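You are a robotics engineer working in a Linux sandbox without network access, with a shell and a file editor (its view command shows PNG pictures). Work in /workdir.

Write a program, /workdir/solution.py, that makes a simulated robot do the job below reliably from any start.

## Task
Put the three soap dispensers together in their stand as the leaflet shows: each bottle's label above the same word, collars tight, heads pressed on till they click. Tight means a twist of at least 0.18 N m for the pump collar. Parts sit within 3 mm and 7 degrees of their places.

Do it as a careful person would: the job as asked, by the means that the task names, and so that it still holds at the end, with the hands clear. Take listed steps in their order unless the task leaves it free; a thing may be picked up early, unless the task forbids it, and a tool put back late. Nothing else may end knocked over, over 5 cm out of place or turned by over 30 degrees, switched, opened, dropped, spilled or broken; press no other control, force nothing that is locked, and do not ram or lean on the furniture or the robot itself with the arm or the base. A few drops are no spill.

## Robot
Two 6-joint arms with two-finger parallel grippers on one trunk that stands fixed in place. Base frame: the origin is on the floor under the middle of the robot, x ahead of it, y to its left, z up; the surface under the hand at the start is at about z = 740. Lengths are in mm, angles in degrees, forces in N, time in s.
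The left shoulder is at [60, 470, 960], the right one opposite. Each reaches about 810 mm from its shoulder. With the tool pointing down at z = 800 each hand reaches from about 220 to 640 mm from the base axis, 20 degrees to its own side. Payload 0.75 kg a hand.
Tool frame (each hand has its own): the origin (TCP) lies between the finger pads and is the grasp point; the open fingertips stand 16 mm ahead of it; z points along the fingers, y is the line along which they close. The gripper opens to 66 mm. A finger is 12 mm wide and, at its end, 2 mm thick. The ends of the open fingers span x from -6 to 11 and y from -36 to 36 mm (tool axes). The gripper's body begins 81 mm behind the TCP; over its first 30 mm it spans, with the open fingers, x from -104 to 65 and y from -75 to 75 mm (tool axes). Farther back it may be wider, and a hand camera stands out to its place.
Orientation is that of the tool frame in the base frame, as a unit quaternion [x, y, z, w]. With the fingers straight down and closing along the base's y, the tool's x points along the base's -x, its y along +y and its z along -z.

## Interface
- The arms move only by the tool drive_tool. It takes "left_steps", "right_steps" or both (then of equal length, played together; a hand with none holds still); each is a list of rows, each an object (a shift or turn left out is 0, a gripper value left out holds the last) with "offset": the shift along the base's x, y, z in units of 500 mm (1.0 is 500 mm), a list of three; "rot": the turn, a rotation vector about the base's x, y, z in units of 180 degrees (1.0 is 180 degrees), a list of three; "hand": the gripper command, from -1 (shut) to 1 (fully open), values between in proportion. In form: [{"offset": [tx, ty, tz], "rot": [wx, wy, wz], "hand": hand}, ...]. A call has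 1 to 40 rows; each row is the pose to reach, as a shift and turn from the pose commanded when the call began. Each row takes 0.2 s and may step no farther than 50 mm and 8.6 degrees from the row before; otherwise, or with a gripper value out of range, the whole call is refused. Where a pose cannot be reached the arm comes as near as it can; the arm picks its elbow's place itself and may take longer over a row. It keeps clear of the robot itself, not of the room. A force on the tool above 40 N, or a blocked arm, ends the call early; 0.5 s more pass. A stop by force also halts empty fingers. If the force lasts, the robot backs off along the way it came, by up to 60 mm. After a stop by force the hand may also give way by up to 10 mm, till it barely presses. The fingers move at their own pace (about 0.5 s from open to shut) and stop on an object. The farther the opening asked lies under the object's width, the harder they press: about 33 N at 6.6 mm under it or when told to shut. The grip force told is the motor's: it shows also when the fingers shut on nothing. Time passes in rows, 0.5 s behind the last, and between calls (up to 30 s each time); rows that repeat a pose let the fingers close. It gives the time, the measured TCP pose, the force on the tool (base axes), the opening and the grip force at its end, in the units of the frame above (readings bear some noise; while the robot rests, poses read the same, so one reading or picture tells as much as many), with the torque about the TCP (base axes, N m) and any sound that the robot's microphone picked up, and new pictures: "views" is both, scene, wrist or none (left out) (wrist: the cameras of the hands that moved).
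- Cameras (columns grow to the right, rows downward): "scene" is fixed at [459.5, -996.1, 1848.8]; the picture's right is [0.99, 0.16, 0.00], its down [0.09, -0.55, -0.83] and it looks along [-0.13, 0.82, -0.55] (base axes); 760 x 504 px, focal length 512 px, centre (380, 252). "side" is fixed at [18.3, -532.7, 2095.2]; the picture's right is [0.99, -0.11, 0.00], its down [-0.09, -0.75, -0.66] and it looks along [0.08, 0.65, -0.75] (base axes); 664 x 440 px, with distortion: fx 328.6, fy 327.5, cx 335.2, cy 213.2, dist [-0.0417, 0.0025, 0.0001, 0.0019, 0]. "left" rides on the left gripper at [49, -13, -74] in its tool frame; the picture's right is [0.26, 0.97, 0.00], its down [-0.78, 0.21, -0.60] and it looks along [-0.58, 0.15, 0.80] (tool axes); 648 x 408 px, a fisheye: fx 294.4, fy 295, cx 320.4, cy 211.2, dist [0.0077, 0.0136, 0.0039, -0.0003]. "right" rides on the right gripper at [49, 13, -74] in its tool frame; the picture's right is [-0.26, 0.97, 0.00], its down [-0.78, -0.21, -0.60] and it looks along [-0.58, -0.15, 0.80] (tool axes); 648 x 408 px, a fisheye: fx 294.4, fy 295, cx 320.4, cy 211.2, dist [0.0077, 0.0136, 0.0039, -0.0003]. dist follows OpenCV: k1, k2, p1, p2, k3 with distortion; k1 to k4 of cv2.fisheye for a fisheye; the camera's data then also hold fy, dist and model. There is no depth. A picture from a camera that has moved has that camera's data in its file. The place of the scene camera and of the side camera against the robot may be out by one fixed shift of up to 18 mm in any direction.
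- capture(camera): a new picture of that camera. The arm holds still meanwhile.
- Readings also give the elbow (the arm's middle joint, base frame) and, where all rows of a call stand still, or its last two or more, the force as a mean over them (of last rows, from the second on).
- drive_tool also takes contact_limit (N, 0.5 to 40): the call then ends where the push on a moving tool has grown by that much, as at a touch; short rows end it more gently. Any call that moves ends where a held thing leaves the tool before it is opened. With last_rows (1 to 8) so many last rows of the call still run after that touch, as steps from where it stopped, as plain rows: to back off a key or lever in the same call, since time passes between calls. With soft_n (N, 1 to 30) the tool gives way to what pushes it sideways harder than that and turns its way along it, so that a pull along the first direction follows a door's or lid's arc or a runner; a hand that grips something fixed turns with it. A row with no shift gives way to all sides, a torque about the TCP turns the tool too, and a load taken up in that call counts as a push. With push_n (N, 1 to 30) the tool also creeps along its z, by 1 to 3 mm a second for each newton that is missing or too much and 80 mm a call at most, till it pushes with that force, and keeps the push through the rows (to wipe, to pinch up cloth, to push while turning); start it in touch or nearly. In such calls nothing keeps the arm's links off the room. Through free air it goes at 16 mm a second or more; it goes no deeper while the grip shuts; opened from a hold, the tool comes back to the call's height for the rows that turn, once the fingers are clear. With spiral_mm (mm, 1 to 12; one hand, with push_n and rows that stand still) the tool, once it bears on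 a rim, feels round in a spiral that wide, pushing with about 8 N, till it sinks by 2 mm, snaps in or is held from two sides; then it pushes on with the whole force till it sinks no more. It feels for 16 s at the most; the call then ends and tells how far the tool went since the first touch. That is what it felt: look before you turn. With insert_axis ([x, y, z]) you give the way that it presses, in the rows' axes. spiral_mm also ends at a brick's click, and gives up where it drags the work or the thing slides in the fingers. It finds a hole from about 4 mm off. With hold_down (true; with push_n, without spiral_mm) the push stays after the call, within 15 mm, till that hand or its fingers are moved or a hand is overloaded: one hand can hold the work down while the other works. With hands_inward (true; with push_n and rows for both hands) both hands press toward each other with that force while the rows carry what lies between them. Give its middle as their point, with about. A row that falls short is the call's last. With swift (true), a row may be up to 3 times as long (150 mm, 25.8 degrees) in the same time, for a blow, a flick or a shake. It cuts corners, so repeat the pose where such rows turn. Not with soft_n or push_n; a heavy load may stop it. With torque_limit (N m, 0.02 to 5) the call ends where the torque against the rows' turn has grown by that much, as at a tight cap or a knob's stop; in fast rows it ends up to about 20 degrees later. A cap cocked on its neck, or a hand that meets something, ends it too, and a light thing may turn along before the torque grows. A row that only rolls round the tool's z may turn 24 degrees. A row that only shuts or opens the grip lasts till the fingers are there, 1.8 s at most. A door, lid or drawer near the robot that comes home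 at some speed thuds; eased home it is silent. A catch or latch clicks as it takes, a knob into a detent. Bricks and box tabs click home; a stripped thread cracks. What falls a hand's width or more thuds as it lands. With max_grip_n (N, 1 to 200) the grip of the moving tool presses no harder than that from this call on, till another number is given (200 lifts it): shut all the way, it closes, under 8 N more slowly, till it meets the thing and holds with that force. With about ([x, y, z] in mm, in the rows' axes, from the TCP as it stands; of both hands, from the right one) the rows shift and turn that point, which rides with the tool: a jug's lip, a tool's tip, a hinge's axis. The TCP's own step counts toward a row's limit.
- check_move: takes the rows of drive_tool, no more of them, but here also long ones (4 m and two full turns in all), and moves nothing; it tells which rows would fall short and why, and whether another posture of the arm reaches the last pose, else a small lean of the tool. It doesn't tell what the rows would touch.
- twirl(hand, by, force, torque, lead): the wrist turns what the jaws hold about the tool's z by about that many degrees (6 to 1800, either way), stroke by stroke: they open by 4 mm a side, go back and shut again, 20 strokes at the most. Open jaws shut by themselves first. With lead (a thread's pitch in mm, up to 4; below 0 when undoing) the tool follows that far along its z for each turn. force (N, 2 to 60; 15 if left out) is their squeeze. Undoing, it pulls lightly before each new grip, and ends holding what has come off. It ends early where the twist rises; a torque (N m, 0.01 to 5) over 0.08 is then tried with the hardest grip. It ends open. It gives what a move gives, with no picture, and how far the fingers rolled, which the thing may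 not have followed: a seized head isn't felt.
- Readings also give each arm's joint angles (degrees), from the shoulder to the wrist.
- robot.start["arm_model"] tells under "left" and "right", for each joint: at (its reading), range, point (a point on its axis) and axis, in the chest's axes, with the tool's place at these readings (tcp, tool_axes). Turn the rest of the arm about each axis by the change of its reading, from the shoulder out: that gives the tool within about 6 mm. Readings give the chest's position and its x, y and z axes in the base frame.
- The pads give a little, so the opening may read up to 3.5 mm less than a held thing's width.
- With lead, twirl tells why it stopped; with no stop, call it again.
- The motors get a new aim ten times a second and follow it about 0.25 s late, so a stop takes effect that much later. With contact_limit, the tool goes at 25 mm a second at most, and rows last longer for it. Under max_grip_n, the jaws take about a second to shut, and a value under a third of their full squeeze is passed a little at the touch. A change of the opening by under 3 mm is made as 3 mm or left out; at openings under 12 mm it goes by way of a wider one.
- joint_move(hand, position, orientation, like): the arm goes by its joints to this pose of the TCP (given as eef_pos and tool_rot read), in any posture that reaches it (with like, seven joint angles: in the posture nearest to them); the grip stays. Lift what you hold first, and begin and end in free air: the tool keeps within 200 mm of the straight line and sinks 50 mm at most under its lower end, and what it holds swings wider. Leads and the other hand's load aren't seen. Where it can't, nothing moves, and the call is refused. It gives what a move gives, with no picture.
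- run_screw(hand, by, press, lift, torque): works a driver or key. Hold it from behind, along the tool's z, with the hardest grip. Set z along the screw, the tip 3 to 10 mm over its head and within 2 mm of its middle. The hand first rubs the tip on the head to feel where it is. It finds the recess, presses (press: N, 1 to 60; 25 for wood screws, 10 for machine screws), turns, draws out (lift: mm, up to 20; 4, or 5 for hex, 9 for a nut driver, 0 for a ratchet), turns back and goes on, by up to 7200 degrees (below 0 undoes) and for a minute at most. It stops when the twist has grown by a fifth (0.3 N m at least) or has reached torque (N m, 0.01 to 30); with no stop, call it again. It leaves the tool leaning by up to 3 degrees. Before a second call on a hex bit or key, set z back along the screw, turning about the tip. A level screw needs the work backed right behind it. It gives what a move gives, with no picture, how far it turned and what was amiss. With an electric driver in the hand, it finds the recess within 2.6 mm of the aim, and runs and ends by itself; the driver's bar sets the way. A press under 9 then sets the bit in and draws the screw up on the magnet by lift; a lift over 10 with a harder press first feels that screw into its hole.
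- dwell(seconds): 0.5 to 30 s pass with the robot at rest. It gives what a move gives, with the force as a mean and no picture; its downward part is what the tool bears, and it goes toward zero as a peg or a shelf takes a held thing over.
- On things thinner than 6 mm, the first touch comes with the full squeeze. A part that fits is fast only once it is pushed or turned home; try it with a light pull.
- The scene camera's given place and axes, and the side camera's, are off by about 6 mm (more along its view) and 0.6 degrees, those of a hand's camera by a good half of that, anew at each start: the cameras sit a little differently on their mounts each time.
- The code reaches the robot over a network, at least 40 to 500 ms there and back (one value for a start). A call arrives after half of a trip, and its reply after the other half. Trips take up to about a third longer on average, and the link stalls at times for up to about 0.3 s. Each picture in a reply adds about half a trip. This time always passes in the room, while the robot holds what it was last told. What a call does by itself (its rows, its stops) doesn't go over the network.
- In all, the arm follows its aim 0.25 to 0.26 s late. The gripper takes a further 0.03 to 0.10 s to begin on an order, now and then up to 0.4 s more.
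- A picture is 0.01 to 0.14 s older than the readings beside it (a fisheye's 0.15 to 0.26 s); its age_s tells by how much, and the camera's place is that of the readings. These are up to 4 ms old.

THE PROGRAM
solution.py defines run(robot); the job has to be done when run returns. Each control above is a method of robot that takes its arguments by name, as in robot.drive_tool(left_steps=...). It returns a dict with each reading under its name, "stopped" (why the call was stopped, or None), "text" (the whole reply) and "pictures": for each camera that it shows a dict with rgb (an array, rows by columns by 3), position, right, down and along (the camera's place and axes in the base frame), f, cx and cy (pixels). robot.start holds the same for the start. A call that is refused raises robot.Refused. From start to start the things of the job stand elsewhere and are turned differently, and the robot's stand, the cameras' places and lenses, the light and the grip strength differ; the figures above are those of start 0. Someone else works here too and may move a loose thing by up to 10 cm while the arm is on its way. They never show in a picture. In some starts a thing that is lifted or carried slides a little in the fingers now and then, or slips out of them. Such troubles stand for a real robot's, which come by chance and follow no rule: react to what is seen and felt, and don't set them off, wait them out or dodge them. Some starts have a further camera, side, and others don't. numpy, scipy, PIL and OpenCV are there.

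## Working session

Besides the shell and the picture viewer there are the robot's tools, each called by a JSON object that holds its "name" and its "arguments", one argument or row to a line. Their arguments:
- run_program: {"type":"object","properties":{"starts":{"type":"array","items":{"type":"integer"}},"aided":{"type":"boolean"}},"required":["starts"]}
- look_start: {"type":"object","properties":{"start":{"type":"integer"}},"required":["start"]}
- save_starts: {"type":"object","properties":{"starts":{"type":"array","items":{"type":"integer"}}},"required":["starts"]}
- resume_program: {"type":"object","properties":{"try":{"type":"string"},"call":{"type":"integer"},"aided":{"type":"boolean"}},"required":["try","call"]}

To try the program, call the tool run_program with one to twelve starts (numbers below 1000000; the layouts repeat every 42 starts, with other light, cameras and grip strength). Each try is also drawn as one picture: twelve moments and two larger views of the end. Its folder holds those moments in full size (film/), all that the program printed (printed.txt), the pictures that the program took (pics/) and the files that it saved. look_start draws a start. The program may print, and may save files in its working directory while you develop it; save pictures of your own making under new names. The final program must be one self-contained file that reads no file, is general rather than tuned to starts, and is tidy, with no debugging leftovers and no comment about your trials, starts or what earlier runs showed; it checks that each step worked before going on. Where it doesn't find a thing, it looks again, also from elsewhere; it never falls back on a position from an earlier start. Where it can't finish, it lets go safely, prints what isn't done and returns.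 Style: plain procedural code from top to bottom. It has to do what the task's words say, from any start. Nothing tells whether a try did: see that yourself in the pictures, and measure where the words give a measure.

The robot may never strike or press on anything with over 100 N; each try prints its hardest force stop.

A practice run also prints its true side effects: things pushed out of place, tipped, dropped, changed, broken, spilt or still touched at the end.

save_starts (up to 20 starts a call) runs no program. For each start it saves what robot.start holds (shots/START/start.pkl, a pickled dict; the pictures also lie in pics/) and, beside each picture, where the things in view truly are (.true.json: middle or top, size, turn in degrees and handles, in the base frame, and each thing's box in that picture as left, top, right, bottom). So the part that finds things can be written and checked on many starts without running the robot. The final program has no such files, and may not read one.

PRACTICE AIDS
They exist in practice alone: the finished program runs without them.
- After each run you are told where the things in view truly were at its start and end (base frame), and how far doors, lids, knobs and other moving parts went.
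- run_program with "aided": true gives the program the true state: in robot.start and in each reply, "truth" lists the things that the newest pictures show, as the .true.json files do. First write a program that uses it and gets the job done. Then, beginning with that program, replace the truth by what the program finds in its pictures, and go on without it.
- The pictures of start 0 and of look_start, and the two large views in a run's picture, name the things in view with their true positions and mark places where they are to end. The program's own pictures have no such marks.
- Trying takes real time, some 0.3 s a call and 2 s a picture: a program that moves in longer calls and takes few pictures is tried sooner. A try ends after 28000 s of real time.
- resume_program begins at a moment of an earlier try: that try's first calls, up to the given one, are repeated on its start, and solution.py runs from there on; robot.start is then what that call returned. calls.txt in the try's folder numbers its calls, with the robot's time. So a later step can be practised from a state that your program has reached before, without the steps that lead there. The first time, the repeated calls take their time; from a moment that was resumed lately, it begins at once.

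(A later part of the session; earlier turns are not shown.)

```bash
cd /workdir; cat src/i_handle.py
```

```text
# ---------------------------------------------------------------- picking up and putting down

def keep_hold(thing, p, R):
    thing['hold'] = {'p': R.T @ (thing['p'] - p), 'R': R.T @ thing['R']}


def follow_tool(thing, p, R):
    thing['p'], thing['R'] = p + R @ thing['hold']['p'], R @ thing['hold']['R']


def is_gripping(hand, width):
    return width - 5 < opening(hand) < width + 2.5


def back_off(hand, height=38):
    """Straight up with the fingers as they are; then they open wide for a picture."""
    goal, R = place_of(hand) + height * UP, pose(hand)[1]
    if line_path(hand, goal, R, TIP, 15):
        unhindered(slide(hand, goal, R, speed=15, gap=66, late=True, views='wrist'))
    else:
        rise(hand, gap=66, late=True, views='wrist')


def grip_place(thing, R):
    p = on_thing(thing, thing['contact'])
    return p + raised(thing, p, R) * UP


def fit_anew(thing, views, spread, covers):
    """As fit. The cap of an upright head matches whichever way its spout is thought to point, so all ways are tried."""
    seen = fit(thing, views, spread, covers)
    if thing['kind'] != 'head' or is_tilted(seen):
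        return seen
    ways = [fit(dict(seen, R=seen['R'] @ rot_z(yaw)), views, np.zeros(6), covers, 0) for yaw in range(0, 360, 4)]
    scores = np.array([way['score'] for way in ways])
    peaks = np.argsort(-scores * (scores >= ndimage.maximum_filter1d(scores, 3, mode='wrap')))[:5]
    best = max((fit(ways[k], views, [1.2, 1.2, 1, 0, 0, 2.5], covers) for k in peaks), key=lambda way: way['score'])
    return best if best['score'] > seen['score'] + .03 else seen


def fit_loose(thing, views, spread):
    """As fit_anew, for a thing that lies about. A ring looks much the same either way up, so both ways are tried."""
    covers = standing_things([thing])
    seen = fit_anew(thing, views, spread, covers)
    if thing['kind'] not in ('seal', 'collar') or abs(seen['R'][2, 2]) < .95:
        return seen
    R = seen['R'] @ rot_y(180)
    other = fit(dict(seen, R=R, p=middle_of(seen) - R @ seen['middle']), views, [2, 2, .7, 0, 0, 0], covers)
    # The inside of an upturned collar lies in the shade.
    return max(seen, other, key=lambda way: way['score'] - .04 * way['R'][2, 2] * (thing['kind'] == 'collar'))


def pick(thing, plan):
    thing.update(plan['pinch'])
    hand, kind, point, askew = plan['hand'], thing['kind'], contact_on_tool(thing), is_askew(thing)
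    R, tilted = thing['R'] @ plan['grip'], is_tilted(thing)
    travel(hand, joints_for(hand, grip_place(thing, R) + 45 * approach(thing, R), R, point), gap=66, views='wrist')
    spread = [2, 2, .7, 2.5 * tilted, 2.5 * tilted, 2 * (kind in GRIP_YAWS)]
    seen = fit_loose(thing, [S['view'][hand]], spread)
    if seen['score'] < np.clip(thing['score'] - .04, FAINT[kind] - .08, FAINT[kind]):
        S['empty'].append(middle_of(thing))
        S['misses'] += 1
        lose(thing, 'is no longer where it was')
    S['misses'], turn = 0, norm(rotvec(seen['R'] @ thing['R'].T))
    thing.update(seen, source={'p': seen['p'], 'R': seen['R']}, askew=askew, spare=None, returns=0)
    if turn > (90 if tilted else 12):
        square_up(thing)
        raise Trouble('the %s is turned otherwise than was thought' % kind)
    R = R if askew and kind != 'bottle' else thing['R'] @ plan['grip']
    p = grip_place(thing, R)
    unhindered(slide(hand, p + (2 if kind == 'seal' else 1) * UP, R, point, 15, gap=thing['gap']))
    settle(hand, p, R, point, 1.5, 1 if kind == 'seal' else 2)
    hold_still(hand, 0, max_grip_n=min(GRIPS[kind][3], 15 if askew and kind != 'bottle' else 200))
    if not (is_gripping(hand, thing['width']) or askew and 5 < opening(hand) < thing['gap'] - 3):
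        S['empty'] += [middle_of(thing)] if opening(hand) < 3 else []
        hold_still(hand, max(opening(hand), thing['gap']))
        back_off(hand)
        lose(thing, 'did not come between the fingers')
    keep_hold(thing, *pose(hand))
    thing['hold']['p'][1] -= on_thing(thing['hold'], thing['contact'])[1]
    S['held'][hand] = thing
    if kind == 'pump' and not tilted:
        unhindered(slide(hand, place_of(hand, point) + 85 * UP, pose(hand)[1], point, 20))


def look_at_load(hand):
    """Measure in the newest picture how the held thing sits between the fingers."""
    thing, view = S['held'][hand], S['view'][hand]
    kind, axes = thing['kind'], view['tool'][1]
    follow_tool(thing, *view['tool'])
    held = dict(thing, pivot=thing['contact'])
    seen = fit(held, [view], [1.5, .5, .7, .5, .5 if kind == 'seal' else 1.5, 1], axes=axes)
    if seen['score'] < PLAIN[kind] + .04 or thing['askew']:
        for spread in ([3, .7, 2.5, 1.5, 6, 1.5], [4, .7, 3, 3, 14, 3]):
            slipped = fit(held, [view], spread, axes=axes)
            seen = slipped if slipped['score'] > seen['score'] + .05 else seen
    if seen['count'] > 15:
        if seen['score'] < FAINT[kind] - .04:
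            raise Trouble('the %s does not show between the fingers as it should' % kind)
        thing.update(p=seen['p'], R=seen['R'])
        keep_hold(thing, *view['tool'])


def carry_to(hand, p, R, level=0., speed=10, within=0.):
    """Bring the held thing to a pose; its point at that level counts. Returns how much too high it stays."""
    hold = S['held'][hand]['hold']
    point, p, R = on_thing(hold, level * UP), p + level * R[:, 2], R @ hold['R'].T
    unhindered(slide(hand, p, R, point, speed))
    if within and place_of(hand, point)[2] - p[2] < 5:
        settle(hand, p, R, point, within, 1.8, 4)
    return place_of(hand, point)[2] - p[2]


def let_go(hand):
    thing = S['held'][hand]
    hold_still(hand, max(thing['width'], opening(hand)) + (9 if thing['kind'] == 'bottle' or thing['askew'] else 4.5))
    S['held'][hand] = None
    back_off(hand)


def set_down(hand, p, R, height=45):
    """Put the held thing on the ground, or back into the rack, and see how it has come to rest."""
    thing = S['held'][hand]
    kind, hold = thing['kind'], thing['hold']
    over = joints_for(hand, p + height * UP, R @ hold['R'].T, hold['p'], -6)
    travel(hand, over, views='wrist')
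    if height > 45:
        carry_to(hand, p + 78 * UP, R, -73, within=2)
    elif not thing['returns']:
        look_at_load(hand)
        R = forward(hand, over + S['offset'][hand])[1] @ thing['hold']['R'] if tilt_of(R) > 3 else R
        R = R if joints_for(hand, p, R @ thing['hold']['R'].T, thing['hold']['p']) is not None else thing['R']
        p = at_rest(thing, p + R @ thing['middle'], R)['p']
    carry_to(hand, p + 2 * UP, R, speed=8)
    let_go(hand)
    resting = dict(thing, p=p, R=R)
    if height == 45 and tilt_of(R) < 40:
        resting = at_rest(thing, middle_of(resting), rot(unit(np.cross(R[:, 2], UP)) * tilt_of(R)) @ R)
    far = 2.5 + thing['radius'] * np.radians(tilt_of(R)) / 2
    spread = [far, far, .7, 0, 0, 3 * (kind in GRIP_YAWS)]
    thing.update(resting)
    thing.update(fit_loose(thing, [S['view'][hand]], spread))
    if thing['score'] < (PLAIN if thing['askew'] else FAINT)[kind] or is_tilted(thing):
        forget(thing)
        S['lost'].append(middle_of(thing))
    square_up(thing)


def relay(thing, plan):
    pick(thing, plan)
    thing['spare'] = plan
    set_down(plan['hand'], plan['p'], plan['R'])


def put_back(hand):
    """After trouble: find out whether the hand still holds its thing, and if so put it where it can stay."""
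    thing = S['held'][hand]
    hold_still(hand)
    follow_tool(thing, *pose(hand))
    if opening(hand) < 6 or thing['returns'] > 3:
        let_go(hand)
        lose(thing, 'has left the hand')
    place = thing['spare'] or thing['source']
    thing['returns'] += 1
    set_down(hand, place['p'], place['R'], 88 if thing['kind'] == 'pump' and not is_tilted(place) else 45)


def riders_of(rack):
    return [pump for pump in of_kind('pump') if distance(rack['shape'], in_thing(rack, middle_of(pump))) < 0]


def move_rack(goals):
    """Carry the pumps' rack to the handiest of some goals (cost, place), if that can be done."""
    rack = of_kind('rack')[0]
    riders = riders_of(rack)

    def places(held, grip):
        return [(cost, p + held['contact'], rack['R'] @ grip) for cost, p in goals]
    plan = plan_transfer(rack, planned_grips, places, standing_things([rack]), standing_things([rack, *riders]), 45)
    if plan['cost'] == np.inf:
        return False
    for pump in riders:
        forget(pump)
    S['lost'] += [plan['p']] if riders else []
    S['rack_home'] = rack['p'] if S['rack_home'] is None else S['rack_home']
    relay(rack, plan)
    return True


def set_rack_aside(part):
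    """If a part could be taken but for the rack, move that to a level, free place out of the arm's way."""
    rack, goals = of_kind('rack')[0], []
    others = standing_things([part, rack, *riders_of(rack)])
    plan = plan_relay(part, others)
    plan = plan_retrieval(part, others) if plan['cost'] == np.inf else plan
    if plan['cost'] == np.inf:
        return False
    held, hand, R = dict(part, **plan['pinch']), plan['hand'], part['R'] @ plan['grip']
    arm = [arm_balls(hand, joints_for(hand, grip_place(held, R) + away * approach(held, R), R, contact_on_tool(held), -9), 66)
           for away in (0, 45)]
    taken = np.vstack([on_thing(thing, thing['skin']) for thing in others + [part]])
    for shift in box_points((-280, 0), (-450, 450), (0, 0), step=20)[::2]:
        ghost = dict(rack, p=(rack['p'] + shift) * [1, 1, 0] + ground_under(rack['p'] + shift) * UP)
        skin = on_thing(ghost, ghost['skin'])
        level = inside_board(skin).min() > -10 or inside_board(skin).max() < -15 and over_table(skin).all()
        room = min((distance(ghost['shape'], in_thing(ghost, points)) - radius).min() for points, radius in arm)
        if level and room > 12 and distance(ghost['shape'], in_thing(ghost, taken) * [1, 1, 0]).min() > 15:
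            goals.append((norm(shift) / 10 + max(0, 35 - room), ghost['p']))
    return move_rack(goals)


def return_rack():
    if S['rack_home'] is not None:
        if not of_kind('rack'):
            look_again()
        if any(norm(rack['p'] - S['rack_home']) > 20 for rack in of_kind('rack')) and not move_rack([(0, S['rack_home'])]):
            raise Trouble('the rack cannot be put back')


# ---------------------------------------------------------------- fitting the parts

STEPS = ('bottle', 'seal', 'pump', 'collar', 'spring', 'head')
# A part's seat over the origin of the one before it, how high over its seat it is measured, and the room it needs.
SEATS = {'bottle': (12, 38, 70), 'seal': (100.6, 21, 42), 'pump': (9, 88, 95), 'collar': (-11.6, 58, 70),
         'spring': (18, 40, 50), 'head': (33.5, 25, 45)}
# The way down: heights over the seat, the level on the part that has to be in line there, and within how many mm.
STAGES = {'bottle': [(26, 0, .9), (2, 0, 0)], 'seal': [(9.5, 0, .7), (3.2, 0, 0)],
          'pump': [(78, -73, 2.5), (29, -25, .8), (2, -25, 0)], 'collar': [(32, 15, 1.5), (21.5, 15, .6), (7, 15, 0)],
          'spring': [(28, 0, 1.2), (18, 0, .8), (3, 0, 0)], 'head': [(13, 0, .7), (5, 0, 0)]}


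def seat_in(pocket):
    """Where the next part of a dispenser goes."""
    stack = S['stacks'][pocket]
    below = stack[3] if len(stack) == 5 else stack[-1] if stack else None
    foot = on_thing(of_kind('stand')[0], [0, (pocket - 1) * PITCH, 0]) if below is None else below['p']
    return foot + SEATS[STEPS[len(stack)]][0] * UP


def plan_fitting(thing, pocket, others):
    stand, seat = of_kind('stand')[0], seat_in(pocket)
    spins = [0] if thing['kind'] in GRIP_YAWS else SPINS

    def places(held, grip):
        return [(0, seat + held['contact'], stand['R'] @ rot_z(spin) @ grip) for spin in spins if tilt_of(-grip) < 60]
    return plan_transfer(thing, planned_grips, places, others, apart_from(seat, others), SEATS[thing['kind']][2], 260)


def viewing_posture(hand, seat, R):
    """Over the seat, and so far aside that the camera sees it past the held part."""
    thing = S['held'][hand]
    hold, tool = thing['hold'], R @ thing['hold']['R'].T
    over = seat + SEATS[thing['kind']][1] * UP
    eye, sight = over + tool @ (S['mount'][hand][0] - hold['p']), tool @ rot_y(-10) @ UP
    target = seat + (10 if thing['kind'] in ('collar', 'seal') else 0) * UP
    back = unit(tool[:, 0] * [1, 1, 0])
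    aside = (target - eye - sight * (target - eye)[2] / sight[2]) @ back
    aside = -26 if thing['kind'] == 'bottle' else np.clip(aside, -45, 45)
    for share in (1, .6, .3):
        q = joints_for(hand, over + share * aside * back, tool, hold['p'])
        if q is not None and clearance(hand, q, opening(hand), standing_things())[1] > 6:
            return q
    return joints_for(hand, over, tool, hold['p'], -6)


def look_at_seat(hand, pocket):
    """Measure in the newest picture where the part is that takes the held one."""
    stack = S['stacks'][pocket]
    below = stack[min(len(stack), 4) - 1] if stack else of_kind('stand')[0]
    covers = [thing for thing in S['things'] if thing is not below]
    spin = .4 * (below['kind'] in ('stand', 'bottle'))
    seen = fit(below, [S['view'][hand]], [1.8, 1.8, 1.2, 0, 0, spin], covers)
    if seen['count'] > 20:
        if seen['score'] < FAINT[below['kind']]:
            S['doubt'].append(pocket)
            raise Trouble('the %s does not show where it was' % below['kind'])
        below.update(seen)


def press_home(hand, snaps):
    hold = S['held'][hand]['hold']
    for force in (12, 16, 22, 28):
        if S['snaps'] == snaps:
            bear_down(hand, force, on_thing(hold, 16 * UP), 1)


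def lower_onto(hand, seat, R):
    """Down the stages; where the part catches, up again and a little aside. Returns whether it went all the way."""
    stages = STAGES[S['held'][hand]['kind']]
    for aside in ((0, 0), (1.2, 0), (-1.2, 0), (0, 1.2), (0, -1.2)):
        goal = seat + R @ [*aside, 0]
        if all(carry_to(hand, goal + height * UP, R, level, 10 if within else 6, within) < 5.5
               for height, level, within in stages):
            return True
        carry_to(hand, goal + stages[0][0] * UP, R)
        hold_still(hand, views='wrist')
        look_at_load(hand)
    return False


def inspect(part, stack, views):
    """Whether a part sits on its seat. Its pose is updated either way; one that doesn't show at all is lost."""
    kind, covers = part['kind'], [thing for thing in S['things'] if thing is not part]
    spin, depth = 2 * (kind in GRIP_YAWS), 1 if kind == 'spring' else 2.5
    for last in (False, True):
        views = views + (look_round(middle_of(part) + 8 * UP, 2, 10 + 50 * (kind == 'bottle')) if last or not views else [])
        level = fit_anew(part, views, [1.8, 1.8, depth, 0, 0, 2 * spin], covers)
        free = level
        for size in (1.5, 3):
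            seen = fit(part, views, [size, size, 2 * size, 4 * size, 4 * size, spin], covers)
            # An outline that is mostly hidden matches too easily.
            seen['score'] -= .25 * max(0, 1 - seen['count'] / max(level['count'], 1))
            free = seen if seen['score'] > free['score'] else free
        astray = tilt_of(free['R']) > 6 or norm(free['p'] - part['p']) > 5
        if level['score'] > max(FAINT[kind], free['score'] - .05 if astray else 0) and level['p'][2] < part['p'][2] + 4:
            if last or level['score'] > PLAIN[kind]:
                part.update(level)
                return True
    if part['clicked']:
        return True
    S['unseated'].append((stack, dict(stack.pop())))
    part.update(free)
    if square_up(part)['score'] < FAINT[kind]:
        lose(part, 'is not on its seat')
    return False


def spout_error(head):
    return rotvec(head['R'] @ of_kind('stand')[0]['R'].T)[2]


def points_astray(stack):
    return len(stack) == len(STEPS) and abs(spout_error(stack[-1])) > min(3.5 + stack[-1]['turns'], 6)


def aim_spout(stack):
    """Take a head that is on, and turn it till its spout points the stand's way."""
    head, stand, others = stack[-1], of_kind('stand')[0], standing_things([stack[-1]])

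    def places(held, grip):
        return [(0, head['p'] + held['contact'], stand['R'] @ grip)]
    plan = plan_transfer(head, planned_grips, places, others, apart_from(head['p'], others), 45)
    if plan['cost'] == np.inf:
        raise Trouble('no arm can turn the head')
    head.update(plan['pinch'], turns=head['turns'] + 1)
    hand, point, R = plan['hand'], contact_on_tool(head), head['R'] @ plan['grip']
    travel(hand, joints_for(hand, grip_place(head, R) + 45 * UP, R, point), gap=66, views='wrist')
    seen = fit_anew(head, [S['view'][hand]], [2, 2, 1, 0, 0, 2], others)
    if seen['score'] > FAINT['head']:
        head.update(seen)
    unhindered(slide(hand, grip_place(head, R), R, point, 12, gap=head['gap']))
    settle(hand, grip_place(head, R), R, point, 1, 2, 3)
    hold_still(hand, 0, max_grip_n=10)
    path = line_path(hand, place_of(hand, point), rot_z(-spout_error(head)) @ pose(hand)[1], point, 2)
    if path and is_gripping(hand, head['width']):
        drive({hand: path + path[-1:]})
        head['R'] = stand['R']
    hold_still(hand, head['gap'], firm=0)
    back_off(hand)
    inspect(head, stack, [S['view'][hand]])


def fit_part(thing, pocket, plan):
    hand, kind, stack = plan['hand'], thing['kind'], S['stacks'][pocket]
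    pick(thing, plan)
    travel(hand, viewing_posture(hand, seat_in(pocket), plan['R']), views='wrist')
    look_at_load(hand)
    look_at_seat(hand, pocket)
    seat, snaps = seat_in(pocket), S['snaps']
    R = rot_z(heading(plan['R'][:, 0])) if kind not in GRIP_YAWS else of_kind('stand')[0]['R']
    carry_to(hand, seat + SEATS[kind][1] * UP, R, speed=12)
    if not lower_onto(hand, seat, R):
        raise Trouble('the %s does not go onto its seat' % kind)
    if kind == 'head':
        press_home(hand, snaps)
    thing.update(p=seat + {'collar': 6, 'head': .5}.get(kind, 0) * UP, R=R, turned=0, tight=False, turns=0,
                 clicked=kind == 'head' and S['snaps'] > snaps)
    stack.append(thing)
    let_go(hand)
    if not inspect(thing, stack, [S['view'][hand]]):
        raise Trouble('the %s sits askew' % kind)
    if kind == 'head' and not thing['clicked']:
        stack.pop()
        raise Trouble('the head did not click')


def install(kind):
    """Fit one more part of a kind, or move it to where that is easier: first any that is on the stand, then the hardest."""
    parts = loose_parts(kind)
    pockets = [k for k, stack in enumerate(S['stacks']) if len(stack) == STEPS.index(kind)]
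    shares = [list(enumerate(order)) for order in itertools.permutations(pockets, len(parts))]
    if kind == 'bottle':
        shares = [[(k, of_kind('stand')[0]['colours'].index(bottle['colour'])) for k, bottle in enumerate(parts)]]
        for bottle in parts:
            if not is_tilted(bottle):
                look_for_label(bottle)
    plans = {}
    for k, pocket in set(itertools.chain(*shares)):
        ready = (kind == 'pump' or not is_tilted(parts[k])) and (kind != 'bottle' or label_known(parts[k]))
        plans[k, pocket] = plan_fitting(parts[k], pocket, standing_things([parts[k]])) if ready else {'cost': np.inf}
    share = min(shares, key=lambda pairs: sum(min(plans[pair]['cost'], 130) for pair in pairs))
    for k, pocket in sorted(share, key=lambda pair: (-over_stand(middle_of(parts[pair[0]])), -plans[pair]['cost'])):
        part, plan = parts[k], plans[k, pocket]
        if plan['cost'] > 85 and (kind != 'pump' or plan['cost'] == np.inf):
            detour = plan_relay(part, standing_things([part]), lambda moved, others: plan_fitting(moved, pocket, others))
            if detour['cost'] < 2 * plan['cost'] - 40:
                return relay(part, detour)
        if plan['cost'] < np.inf:
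            return fit_part(part, pocket, plan)
    for part in parts:
        plan = plan_retrieval(part, standing_things([part]))
        if plan['cost'] < np.inf:
            return relay(part, plan)
    rack = of_kind('rack')[0]
    shut_in = [part for part in parts if 0 < distance(rack['shape'], in_thing(rack, middle_of(part))) < 130]
    if not (shut_in and set_rack_aside(shut_in[0])):
        lose(parts[S['troubles'] % len(parts)], 'is out of reach')


def loose_parts(kind):
    return [thing for thing in of_kind(kind) if not any(is_among(thing, stack) for stack in S['stacks'])]


# ---------------------------------------------------------------- tightening a collar

# A collar is run down with a light grip by this many degrees. Then it is drawn up to the higher of these twists (N m);
# the lower one will do if the fingers slip.
RUN_DOWN, TIGHT, TIGHT_ENOUGH = 690, .26, .2
THREAD = 3 / 360
FINGER_ENDS = np.array([0, 0, 16.])


def twist_felt(hand):
    return -np.dot(S['reply'][hand + '_wrist_torque'], pose(hand)[1][:, 2])


def turn_collar(hand, collar, angle, step, **options):
    before = S['q'][hand][5]
    reply = roll(hand, angle, step, **options)
    collar['turned'] += SIDE[hand] * (S['q'][hand][5] - before)
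    return reply['stopped']


def draw_tight(hand, collar):
    """Turn slowly till the twist rises, and then bit by bit till it is enough or falls again."""
    turn_collar(hand, collar, 6, 1.6)
    friction = np.clip(twist_felt(hand), 0, .1)
    most = twist_felt(hand) - friction
    if most < .1 and not turn_collar(hand, collar, 70, 2, torque_limit=.2):
        return False
    for _ in range(6):
        if most > TIGHT or not is_gripping(hand, GRIPS['collar'][0]):
            break
        turn_collar(hand, collar, 2, 1.1)
        if most > max(TIGHT_ENOUGH, twist_felt(hand) - friction + .03):
            break
        most = max(most, twist_felt(hand) - friction)
    return most > TIGHT_ENOUGH


def collar_rim(stack):
    """Where the fingers' ends go on a collar, which sinks as it is turned."""
    return np.r_[stack[3]['p'][:2], stack[0]['p'][2] + 106.5 - min(6, THREAD * stack[3]['turned'])]


def upright(hand):
    return tool_frame(heading(-pose(hand)[1][:, 0]))


def look_at_collar(hand, stack):
    """Measure a collar from above. Where its bottle has jammed aslant in the pocket, that is drawn upright first."""
    collar, covers = stack[3], standing_things([stack[3]])
    for _ in range(3):
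        near, far = (fit(dict(collar, p=collar_rim(stack) - 2.5 * UP), [S['view'][hand]], spread, covers)
                     for spread in ([2.5, 2.5, 1.5, 0, 0, 0], [9, 9, 2, 4, 4, 0]))
        seen = far if far['score'] > near['score'] + .08 else near
        if seen['score'] < FAINT['collar'] or norm((seen['p'] - collar['p'])[:2]) < 5.5:
            break
        unhindered(slide(hand, np.r_[seen['p'][:2], collar_rim(stack)[2]], upright(hand), FINGER_ENDS, 12, gap=54))
        hold_still(hand, 0, max_grip_n=8)
        slide(hand, collar_rim(stack), upright(hand), FINGER_ENDS, 3)
        hold_still(hand, 54, firm=0)
        back_off(hand)
    if near['score'] < FAINT['collar']:
        S['doubt'].append([other is stack for other in S['stacks']].index(True))
        raise Trouble('the collar does not show where it was')
    collar.update(near)


def tighten(stack):
    collar = stack[3]
    hand = nearer_hand(collar['p'])
    over = joints_for(hand, collar_rim(stack) + 38 * UP, tool_frame(heading(collar['p'] - shoulder(hand))), FINGER_ENDS, -5)
    travel(hand, None if over is None else np.r_[over[:5], 0], gap=66, views='wrist')
    look_at_collar(hand, stack)
    unhindered(slide(hand, collar_rim(stack), upright(hand), FINGER_ENDS, 12, gap=54))
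    for _ in range(12):
        light = min(232, RUN_DOWN - collar['turned'])
        firm = light < 25
        roll(hand, -SIDE[hand] * S['q'][hand][5] - (25 if firm else light / 2))
        settle(hand, collar_rim(stack), upright(hand), FINGER_ENDS + [2.5 * firm, 0, 0], 1, 2.5, 3)
        hold_still(hand, 0, max_grip_n=200 if firm else 15)
        if is_gripping(hand, GRIPS['collar'][0]):
            if firm:
                collar['tight'] = draw_tight(hand, collar)
            elif turn_collar(hand, collar, light, 22, torque_limit=.15):
                collar['turned'] = max(collar['turned'], RUN_DOWN - 232)
        gripping = is_gripping(hand, GRIPS['collar'][0])
        hold_still(hand, 54, firm=0)
        if collar['tight'] or not gripping:
            break
    roll(hand, -SIDE[hand] * S['q'][hand][5])
    back_off(hand)
    look_at_collar(hand, stack)
    if not collar['tight']:
        raise Trouble('the collar has not come tight')
```

```bash
cd /workdir; cat src/j_stand.py src/k_run.py; cat /tmp/rp.py; cat tools/build.sh; cat exp/dev.py
```

```text
# ---------------------------------------------------------------- sliding the stand to where both arms reach it

STAND_CONTACT = np.array([3., 0., 9.])


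def stand_in_reach(stand):
    pockets = on_thing(stand, [[0, k * PITCH, 0] for k in (-1, 0, 1)])
    left, right = (norm((pockets - shoulder(hand))[:, :2]) for hand in HANDS)
    return right.max() < 622 and np.minimum(left, right).max() < 552


def turned_about(thing, pivot, angle):
    return dict(thing, R=rot_z(angle) @ thing['R'], p=pivot + rot_z(angle) @ (thing['p'] - pivot))


def overhang_of(stand):
    """How far both corners of its far end stand out over the board's back edge."""
    corners = on_thing(stand, [[x, y, 0] for x in (-40, 40) for y in (-135, 135)])
    return np.sort(in_thing(S['board'], corners)[:, 0])[2] - 175


def is_hooked(stand):
    """Whether its feet have dropped behind the board's edge, so that a pull would drag the board along."""
    return overhang_of(stand) > 6


def stand_ways(stand):
    """Rows of poses for the stand: back onto the board, round by its near end if crosswise, else to the board's front."""
    board, shares = S['board'], np.linspace(0, 1, 9)
    if is_hooked(stand):
        pivot = shoulder(nearer_hand(stand['p']))
        angle = np.clip(np.degrees((overhang_of(stand) + 12) / (stand['p'] - pivot)[1]), -9, 9)
        return [[turned_about(stand, pivot, s * angle) for s in shares]]
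    turn = (heading(board['R'][:, 0]) - heading(stand['R'][:, 0]) + 90) % 180 - 90
    if abs(turn) > 35:
        far, angles = stand['R'][:, 1] * np.sign(stand['R'][0, 1]), (turn, turn - 180 * np.sign(turn))
        pivots = [stand['p'] + 56 * far + 66 * np.sign(angle) * np.cross(far, UP) for angle in angles]
        return [[turned_about(stand, pivot, s * angle) for s in shares] for angle, pivot in zip(angles, pivots)]
    goal = np.array([0, -48, stand['p'][2]])
    goal[0] = max(300, (46 - 175 - in_thing(board, goal)[0]) / board['R'][0, 0])
    return [[dict(stand, R=rot_z(min(1, 1.5 * s) * turn) @ stand['R'],
                  p=stand['p'] + (goal - stand['p']) * np.clip([s + lag * np.sin(np.pi * s), s - lag * np.sin(np.pi * s), 0], 0, 1))
             for s in shares] for lag in (0, .15, .3, -.15)]


def in_the_way(way):
    """The loose things that the stand would touch or, where it ends, crowd."""
    def is_near(thing):
        gaps = [distance(ghost['shape'], in_thing(ghost, on_thing(thing, thing['skin'])) * [1, 1, 0]).min() for ghost in way]
        moving = [gap for gap, ghost in zip(gaps, way) if gap < gaps[0] - 3]
        return min(moving + [99]) < (40 if thing['kind'] == 'bottle' else 18) or gaps[-1] < 40 * stand_in_reach(way[-1])
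    return [thing for thing in S['things'] if thing['kind'] not in ('stand', 'rack', 'pump') and is_near(thing)]


def way_cost(way):
    rack = of_kind('rack')[0]
    gaps = [distance(rack['shape'], in_thing(rack, on_thing(ghost, ghost['skin'] * [1, 1, .1]))).min() for ghost in way]
    overhang = [-inside_board(on_thing(ghost, ghost['skin'])).min() for ghost in way]
    return len(in_the_way(way)) + max(0, min(gaps[0], 20) - min(gaps)) + max(0, max(overhang) - max(overhang[0], 5)) / 8


def plan_pull(way):
    """The hand and the grip, on a wall between the pockets or for a turn on the near end, that go farthest."""
    stand, best = way[0], {'cost': 0}
    far = np.sign(stand['R'][0, 1])
    hands, walls = HANDS, [(45 * far, 38.3, 52), (-45 * far, 38.3, 52)]
    if is_hooked(stand):
        hands, walls = [nearer_hand(stand['p'])], walls[:1]
    elif norm(way[-1]['R'] - stand['R']).max() > .6:
        walls = [(-125.5 * far, 19, 34)]
    others = [thing for thing in S['things'] if thing['kind'] != 'stand']
    for hand, (at, width, gap), yaw, tilt in itertools.product(hands, walls, (0, 180), TILTS):
        grip, contact, costs = tool_frame(yaw, tilt), np.array([0, at, 25]), []
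        for ghost in way:
            cost = pose_cost(hand, on_thing(ghost, contact), ghost['R'] @ grip, STAND_CONTACT, gap, others, 45 * UP)
            if cost == np.inf:
                break
            costs.append(cost + abs(tilt))
            if max(costs) - 60 * (len(costs) - 1) < best['cost']:
                best = {'cost': max(costs) - 60 * (len(costs) - 1), 'hand': hand, 'grip': grip, 'contact': contact,
                        'width': width, 'gap': gap, 'count': len(costs)}
    if 'hand' not in best:
        raise Trouble('no arm can pull the stand')
    return best


def hoist(hand, angle):
    """Lift no harder than needed, as the stretched arm has little to spare; then swing by the first joint while that goes lightly."""
    q, height = S['q'][hand], place_of(hand)[2]
    lever = np.degrees(jacobian(hand, q, place_of(hand))[2]) / 1000
    for force in range(11, 27, 3):
        if place_of(hand)[2] < height + 2.5 and not S['reply']['stopped']:
            play({hand: [q + sag_and_friction(hand, q)[0] + GIVE * force * lever] * 2}, [None] * 2)
    step = np.array([SIDE[hand] * angle / 6, 0, 0, 0, 0, 0])
    for _ in range(6):
        if abs(S['aim'][hand][0] - S['q'][hand][0]) < .9 and not S['reply']['stopped']:
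            play({hand: np.linspace(S['aim'][hand], S['aim'][hand] + step, 4)[1:]}, [None] * 3)


def haul(hand, p, R, force):
    """Go straight to a pose with the joints led by as much as they give under a force."""
    path = line_path(hand, p, R, STAND_CONTACT, 14)
    if not path:
        raise Trouble('the %s arm has no straight way there' % hand)
    aims = []
    for q in [S['q'][hand], *path]:
        sag, friction = sag_and_friction(hand, q)
        torque = force @ np.degrees(jacobian(hand, q, forward(hand, q)[0])[:3]) / 1000
        aims.append(q + sag + friction * np.sign(path[-1] - S['q'][hand]) + GIVE * torque)
    aims = [aim + (S['aim'][hand] - aims[0]) * max(0, 1 - row / 3) for row, aim in enumerate(aims)]
    return play({hand: aims[1:] + aims[-1:]}, [None] * len(aims))


def drag(plan, way):
    hand, lag = plan['hand'], np.zeros(3)
    for ghost in way[1:plan['count']]:
        p = on_thing(ghost, plan['contact'])
        ahead = (p - place_of(hand, STAND_CONTACT)) * [1, 1, 0]
        force = 11 * ahead / max(norm(ahead), 8) + np.clip(lag, -6, 6)
        stopped = haul(hand, p, ghost['R'] @ plan['grip'], force)['stopped']
        miss = p - place_of(hand, STAND_CONTACT)
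        lag += .4 * miss
        if stopped or norm(miss) > 32:
            break


def locate_stand(views):
    stand = of_kind('stand')[0]
    for spread in ([4, 4, 1, 0, 0, 2.5], [8, 8, 1, 0, 0, 6]):
        seen = fit(stand, views, spread, standing_things([stand]))
        if seen['score'] > PLAIN['stand']:
            break
    if seen['score'] < FAINT['stand']:
        lose(stand, 'is not where it should be')
    stand.update(seen)


def pull(way):
    stand, plan = of_kind('stand')[0], plan_pull(way)
    hand, grip, contact = plan['hand'], plan['grip'], plan['contact']
    hooked = is_hooked(stand)
    travel(hand, joints_for(hand, on_thing(stand, contact) + 45 * UP, stand['R'] @ grip, STAND_CONTACT), gap=66, views='wrist')
    seen = fit(stand, [S['view'][hand]], [2, 2, 1, 0, 0, .7], standing_things([stand]))
    if seen['score'] < FAINT['stand']:
        lose(stand, 'is no longer where it was')
    stand.update(seen)
    unhindered(slide(hand, on_thing(stand, contact), stand['R'] @ grip, STAND_CONTACT, 15, gap=plan['gap']))
    settle(hand, on_thing(stand, contact), stand['R'] @ grip, STAND_CONTACT, 1.5, 2.5, 3)
    hold_still(hand, 0, max_grip_n=200)
    keep_hold(stand, *pose(hand))
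    if is_gripping(hand, plan['width']) and hooked:
        hoist(hand, heading((way[-1]['R'] @ way[0]['R'].T)[:, 0]))
    elif is_gripping(hand, plan['width']):
        drag(plan, way)
    hold_still(hand, plan['gap'], firm=0)
    follow_tool(stand, *pose(hand))
    stand.update(R=rot_z(heading(stand['R'][:, 0])), p=np.r_[stand['p'][:2], seen['p'][2]])
    back_off(hand, 50)
    locate_stand([S['view'][hand]] + look_round(middle_of(stand), 1, 150))


def bring_stand():
    """Clear the way by one thing, or if it is clear pull the stand along it."""
    way = min(stand_ways(of_kind('stand')[0]), key=way_cost)
    for thing in sorted(in_the_way(way), key=lambda thing: thing['kind'] != 'bottle'):
        plan = plan_relay(thing, standing_things([thing]), ghosts=way) if thing.get('cleared', 0) < 3 else {'cost': np.inf}
        if plan['cost'] < np.inf:
            thing['cleared'] = thing.get('cleared', 0) + 1
            return relay(thing, plan)
    pull(way)


# ---------------------------------------------------------------- the job

MOST_TROUBLES = 24


def check_stack(pocket):
    """Look closely at a dispenser's top part, or at its empty pocket."""
    stack = S['stacks'][pocket]
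    if stack:
        inspect(stack[-1], stack, [])
    else:
        locate_stand(look_round(middle_of(of_kind('stand')[0]), 2, 150))


def is_slack(stack):
    return len(stack) > 3 and not stack[3]['tight']


def undone(stack):
    extras = (('tightening', is_slack), ('turning the spout', points_astray))
    return [*STEPS[len(stack):], *(name for name, lacks in extras if lacks(stack))]


def next_move():
    """Do the one thing that the job needs next."""
    kind = STEPS[min(len(stack) for stack in S['stacks']) % len(STEPS)]
    holding = [hand for hand in HANDS if S['held'][hand] is not None]
    slack, astray = (list(filter(test, S['stacks'])) for test in (is_slack, points_astray))
    ready = of_kind('stand') and of_kind('rack') and len(of_kind('bottle')) == 3 and loose_parts(kind)
    if holding:
        put_back(holding[0])
    elif astray:
        aim_spout(astray[0])
    elif S['lost'] or not ready or S['surveys'] < 2 and not all_known() and not S['stacks'][0]:
        look_again()
    elif S['doubt']:
        check_stack(S['doubt'].pop())
    elif not any(S['stacks']) and not stand_in_reach(of_kind('stand')[0]):
        bring_stand()
    elif slack:
        tighten(slack[0])
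    else:
        install(kind)


def run(robot):
    first_views = prepare(robot)
    for _ in range(130):
        if not any(map(undone, S['stacks'])) or S['troubles'] > MOST_TROUBLES or S['surveys'] > 6:
            break
        try:
            if first_views:
                views, first_views = first_views, None
                search(views)
            next_move()
        except Trouble as trouble:
            print('Trying again, as %s.' % trouble)
            S['troubles'] += 1
            S['failed'] += [(hand, place_of(hand), pose(hand)[1]) for hand in HANDS]
    for hand in HANDS * 2:
        try:
            if S['held'][hand] is not None:
                put_back(hand)
            if S['held'][OTHER[hand]] is None:
                return_rack()
            park(hand)
        except Trouble as trouble:
            print('While clearing the hands, %s.' % trouble)
    for pocket, stack in enumerate(S['stacks'], 1):
        print('Dispenser %d: %s' % (pocket, 'not done: ' + ', '.join(undone(stack)) if undone(stack) else 'done'))
# re-run logged find_pose calls for bottles with the present code
exec(open('/workdir/tools/h.py').read())
def say(t): return '%s %s yaw %.0f tilt %.0f s%.2f'%(t['kind'],t['p'].round(1),heading(t['R'][:,0]),tilt_of(t['R']),t['score']) if 'kind' in t else '-'
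for d,kind,lo in [a.split(':') for a in sys.argv[1:]]:
    d=glob.glob('runs/'+d)[-1]; L,V=searched(d); print(d)
    n0=[l[0] for l in L if l[1]=='note' and l[2]=='cal'][0]
    for l in L:
        if l[1]=='note' and l[2]=='pose' and l[3][0]==[kind] and l[0]>=int(lo) and l[0]<int(lo)+12 and l[3][4].get('score',0)>.3:
            kinds,spot,names,tilts,res,known=l[3]; known=[rebuilt(t) for t in known]; S['things']=known
            vs=[v for v in V if v['n']<=l[0] and (l[0]-v['n']<8 or l[0]<30)]
            r=find_pose(kinds,spot,vs,known,names,tilts); T=true_near(L,l[0],spot)
            print(l[0],len(tilts),'was',say(res),'now',say(r),T and (T['centre'],T['tilt']))
#!/bin/bash
# usage: build.sh expfile
cd /workdir; cat src/*.py tools/devlog.py exp/dev.py "$@" > solution.py; python -m py_compile solution.py && wc -l solution.py
KIND={'seal':'seal','collar':'collar','spring':'spring','head':'head','soap':'pump','bottle':'bottle','stand':'stand','board':'rack'}
def log(*a):
    with open('dev.txt','a') as f: f.write(' '.join(map(str,['%d %.0fs'%(S['robot'].n,S['reply']['clock']),*a]))+'\n')
def extra(o): return [l[:150] for l in o['text'].splitlines() if not l.startswith(('left_','right_','clock','chest','left joints','right joints','stops so far','head pan'))]
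def bare(t): return {k:v for k,v in t.items() if k not in('views','on','shape','pieces','skin')}
def truth_of(t):
    c=[u for u in S['robot'].truth or [] if 'leaflet' not in u['name'] and [v for n,v in KIND.items() if n in u['name']][:1]==[t['kind']]]
    if not c: return None
    u=min(c,key=lambda u:norm(u['centre']-middle_of(t))); return 'T',[int(x) for x in u['centre'][:2]],u['yaw'],u['tilt'] or 0,u['foot_top_z']
def say(t): return '%s%s %s yaw %.0f tilt %.0f'%(t['kind'],t.get('colour','')[:1],t['p'].round(1),heading(t['R'][:,0]),tilt_of(t['R'])) if 'kind' in t else '-'
def scene(tag): S['robot'].note(tag,dict({k:S[k] for k in ('offset','shift','lean','mount','board','leaflets','table','wood')},things=[bare(t) for t in S['things']]))
def traced(name,after=None,before=None):
    f=globals()[name]
    def g(*a,**k):
        if before: before(*a,**k)
        r=f(*a,**k)
        if after: after(r,*a,**k)
        return r
    globals()[name]=g
traced('find_pose',lambda r,kinds,spot,views,known,names,tilts:(log('pose',spot[:2],kinds,len(tilts),say(r),'merit %.2f score %.2f'%(r['merit'],r.get('score',0))),S['robot'].note('pose',(kinds,spot,names,tilts,bare(r),[bare(t) for t in known]))))
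traced('look_round',lambda r,p,*a,**k:log('looked',p,[(v['hand'],int(norm(v['eye']-p))) for v in r]))
traced('play',lambda r,aims,gaps,**k:extra(r) and log('  !',extra(r)))
traced('search',lambda r,v:(log('searched',len(S['things']),'cpu %.0f'%_tm.process_time()),scene('scene')))
traced('find_leaflets',lambda r,*a:(scene('cal'),log('room cpu %.0f'%_tm.process_time())))
```

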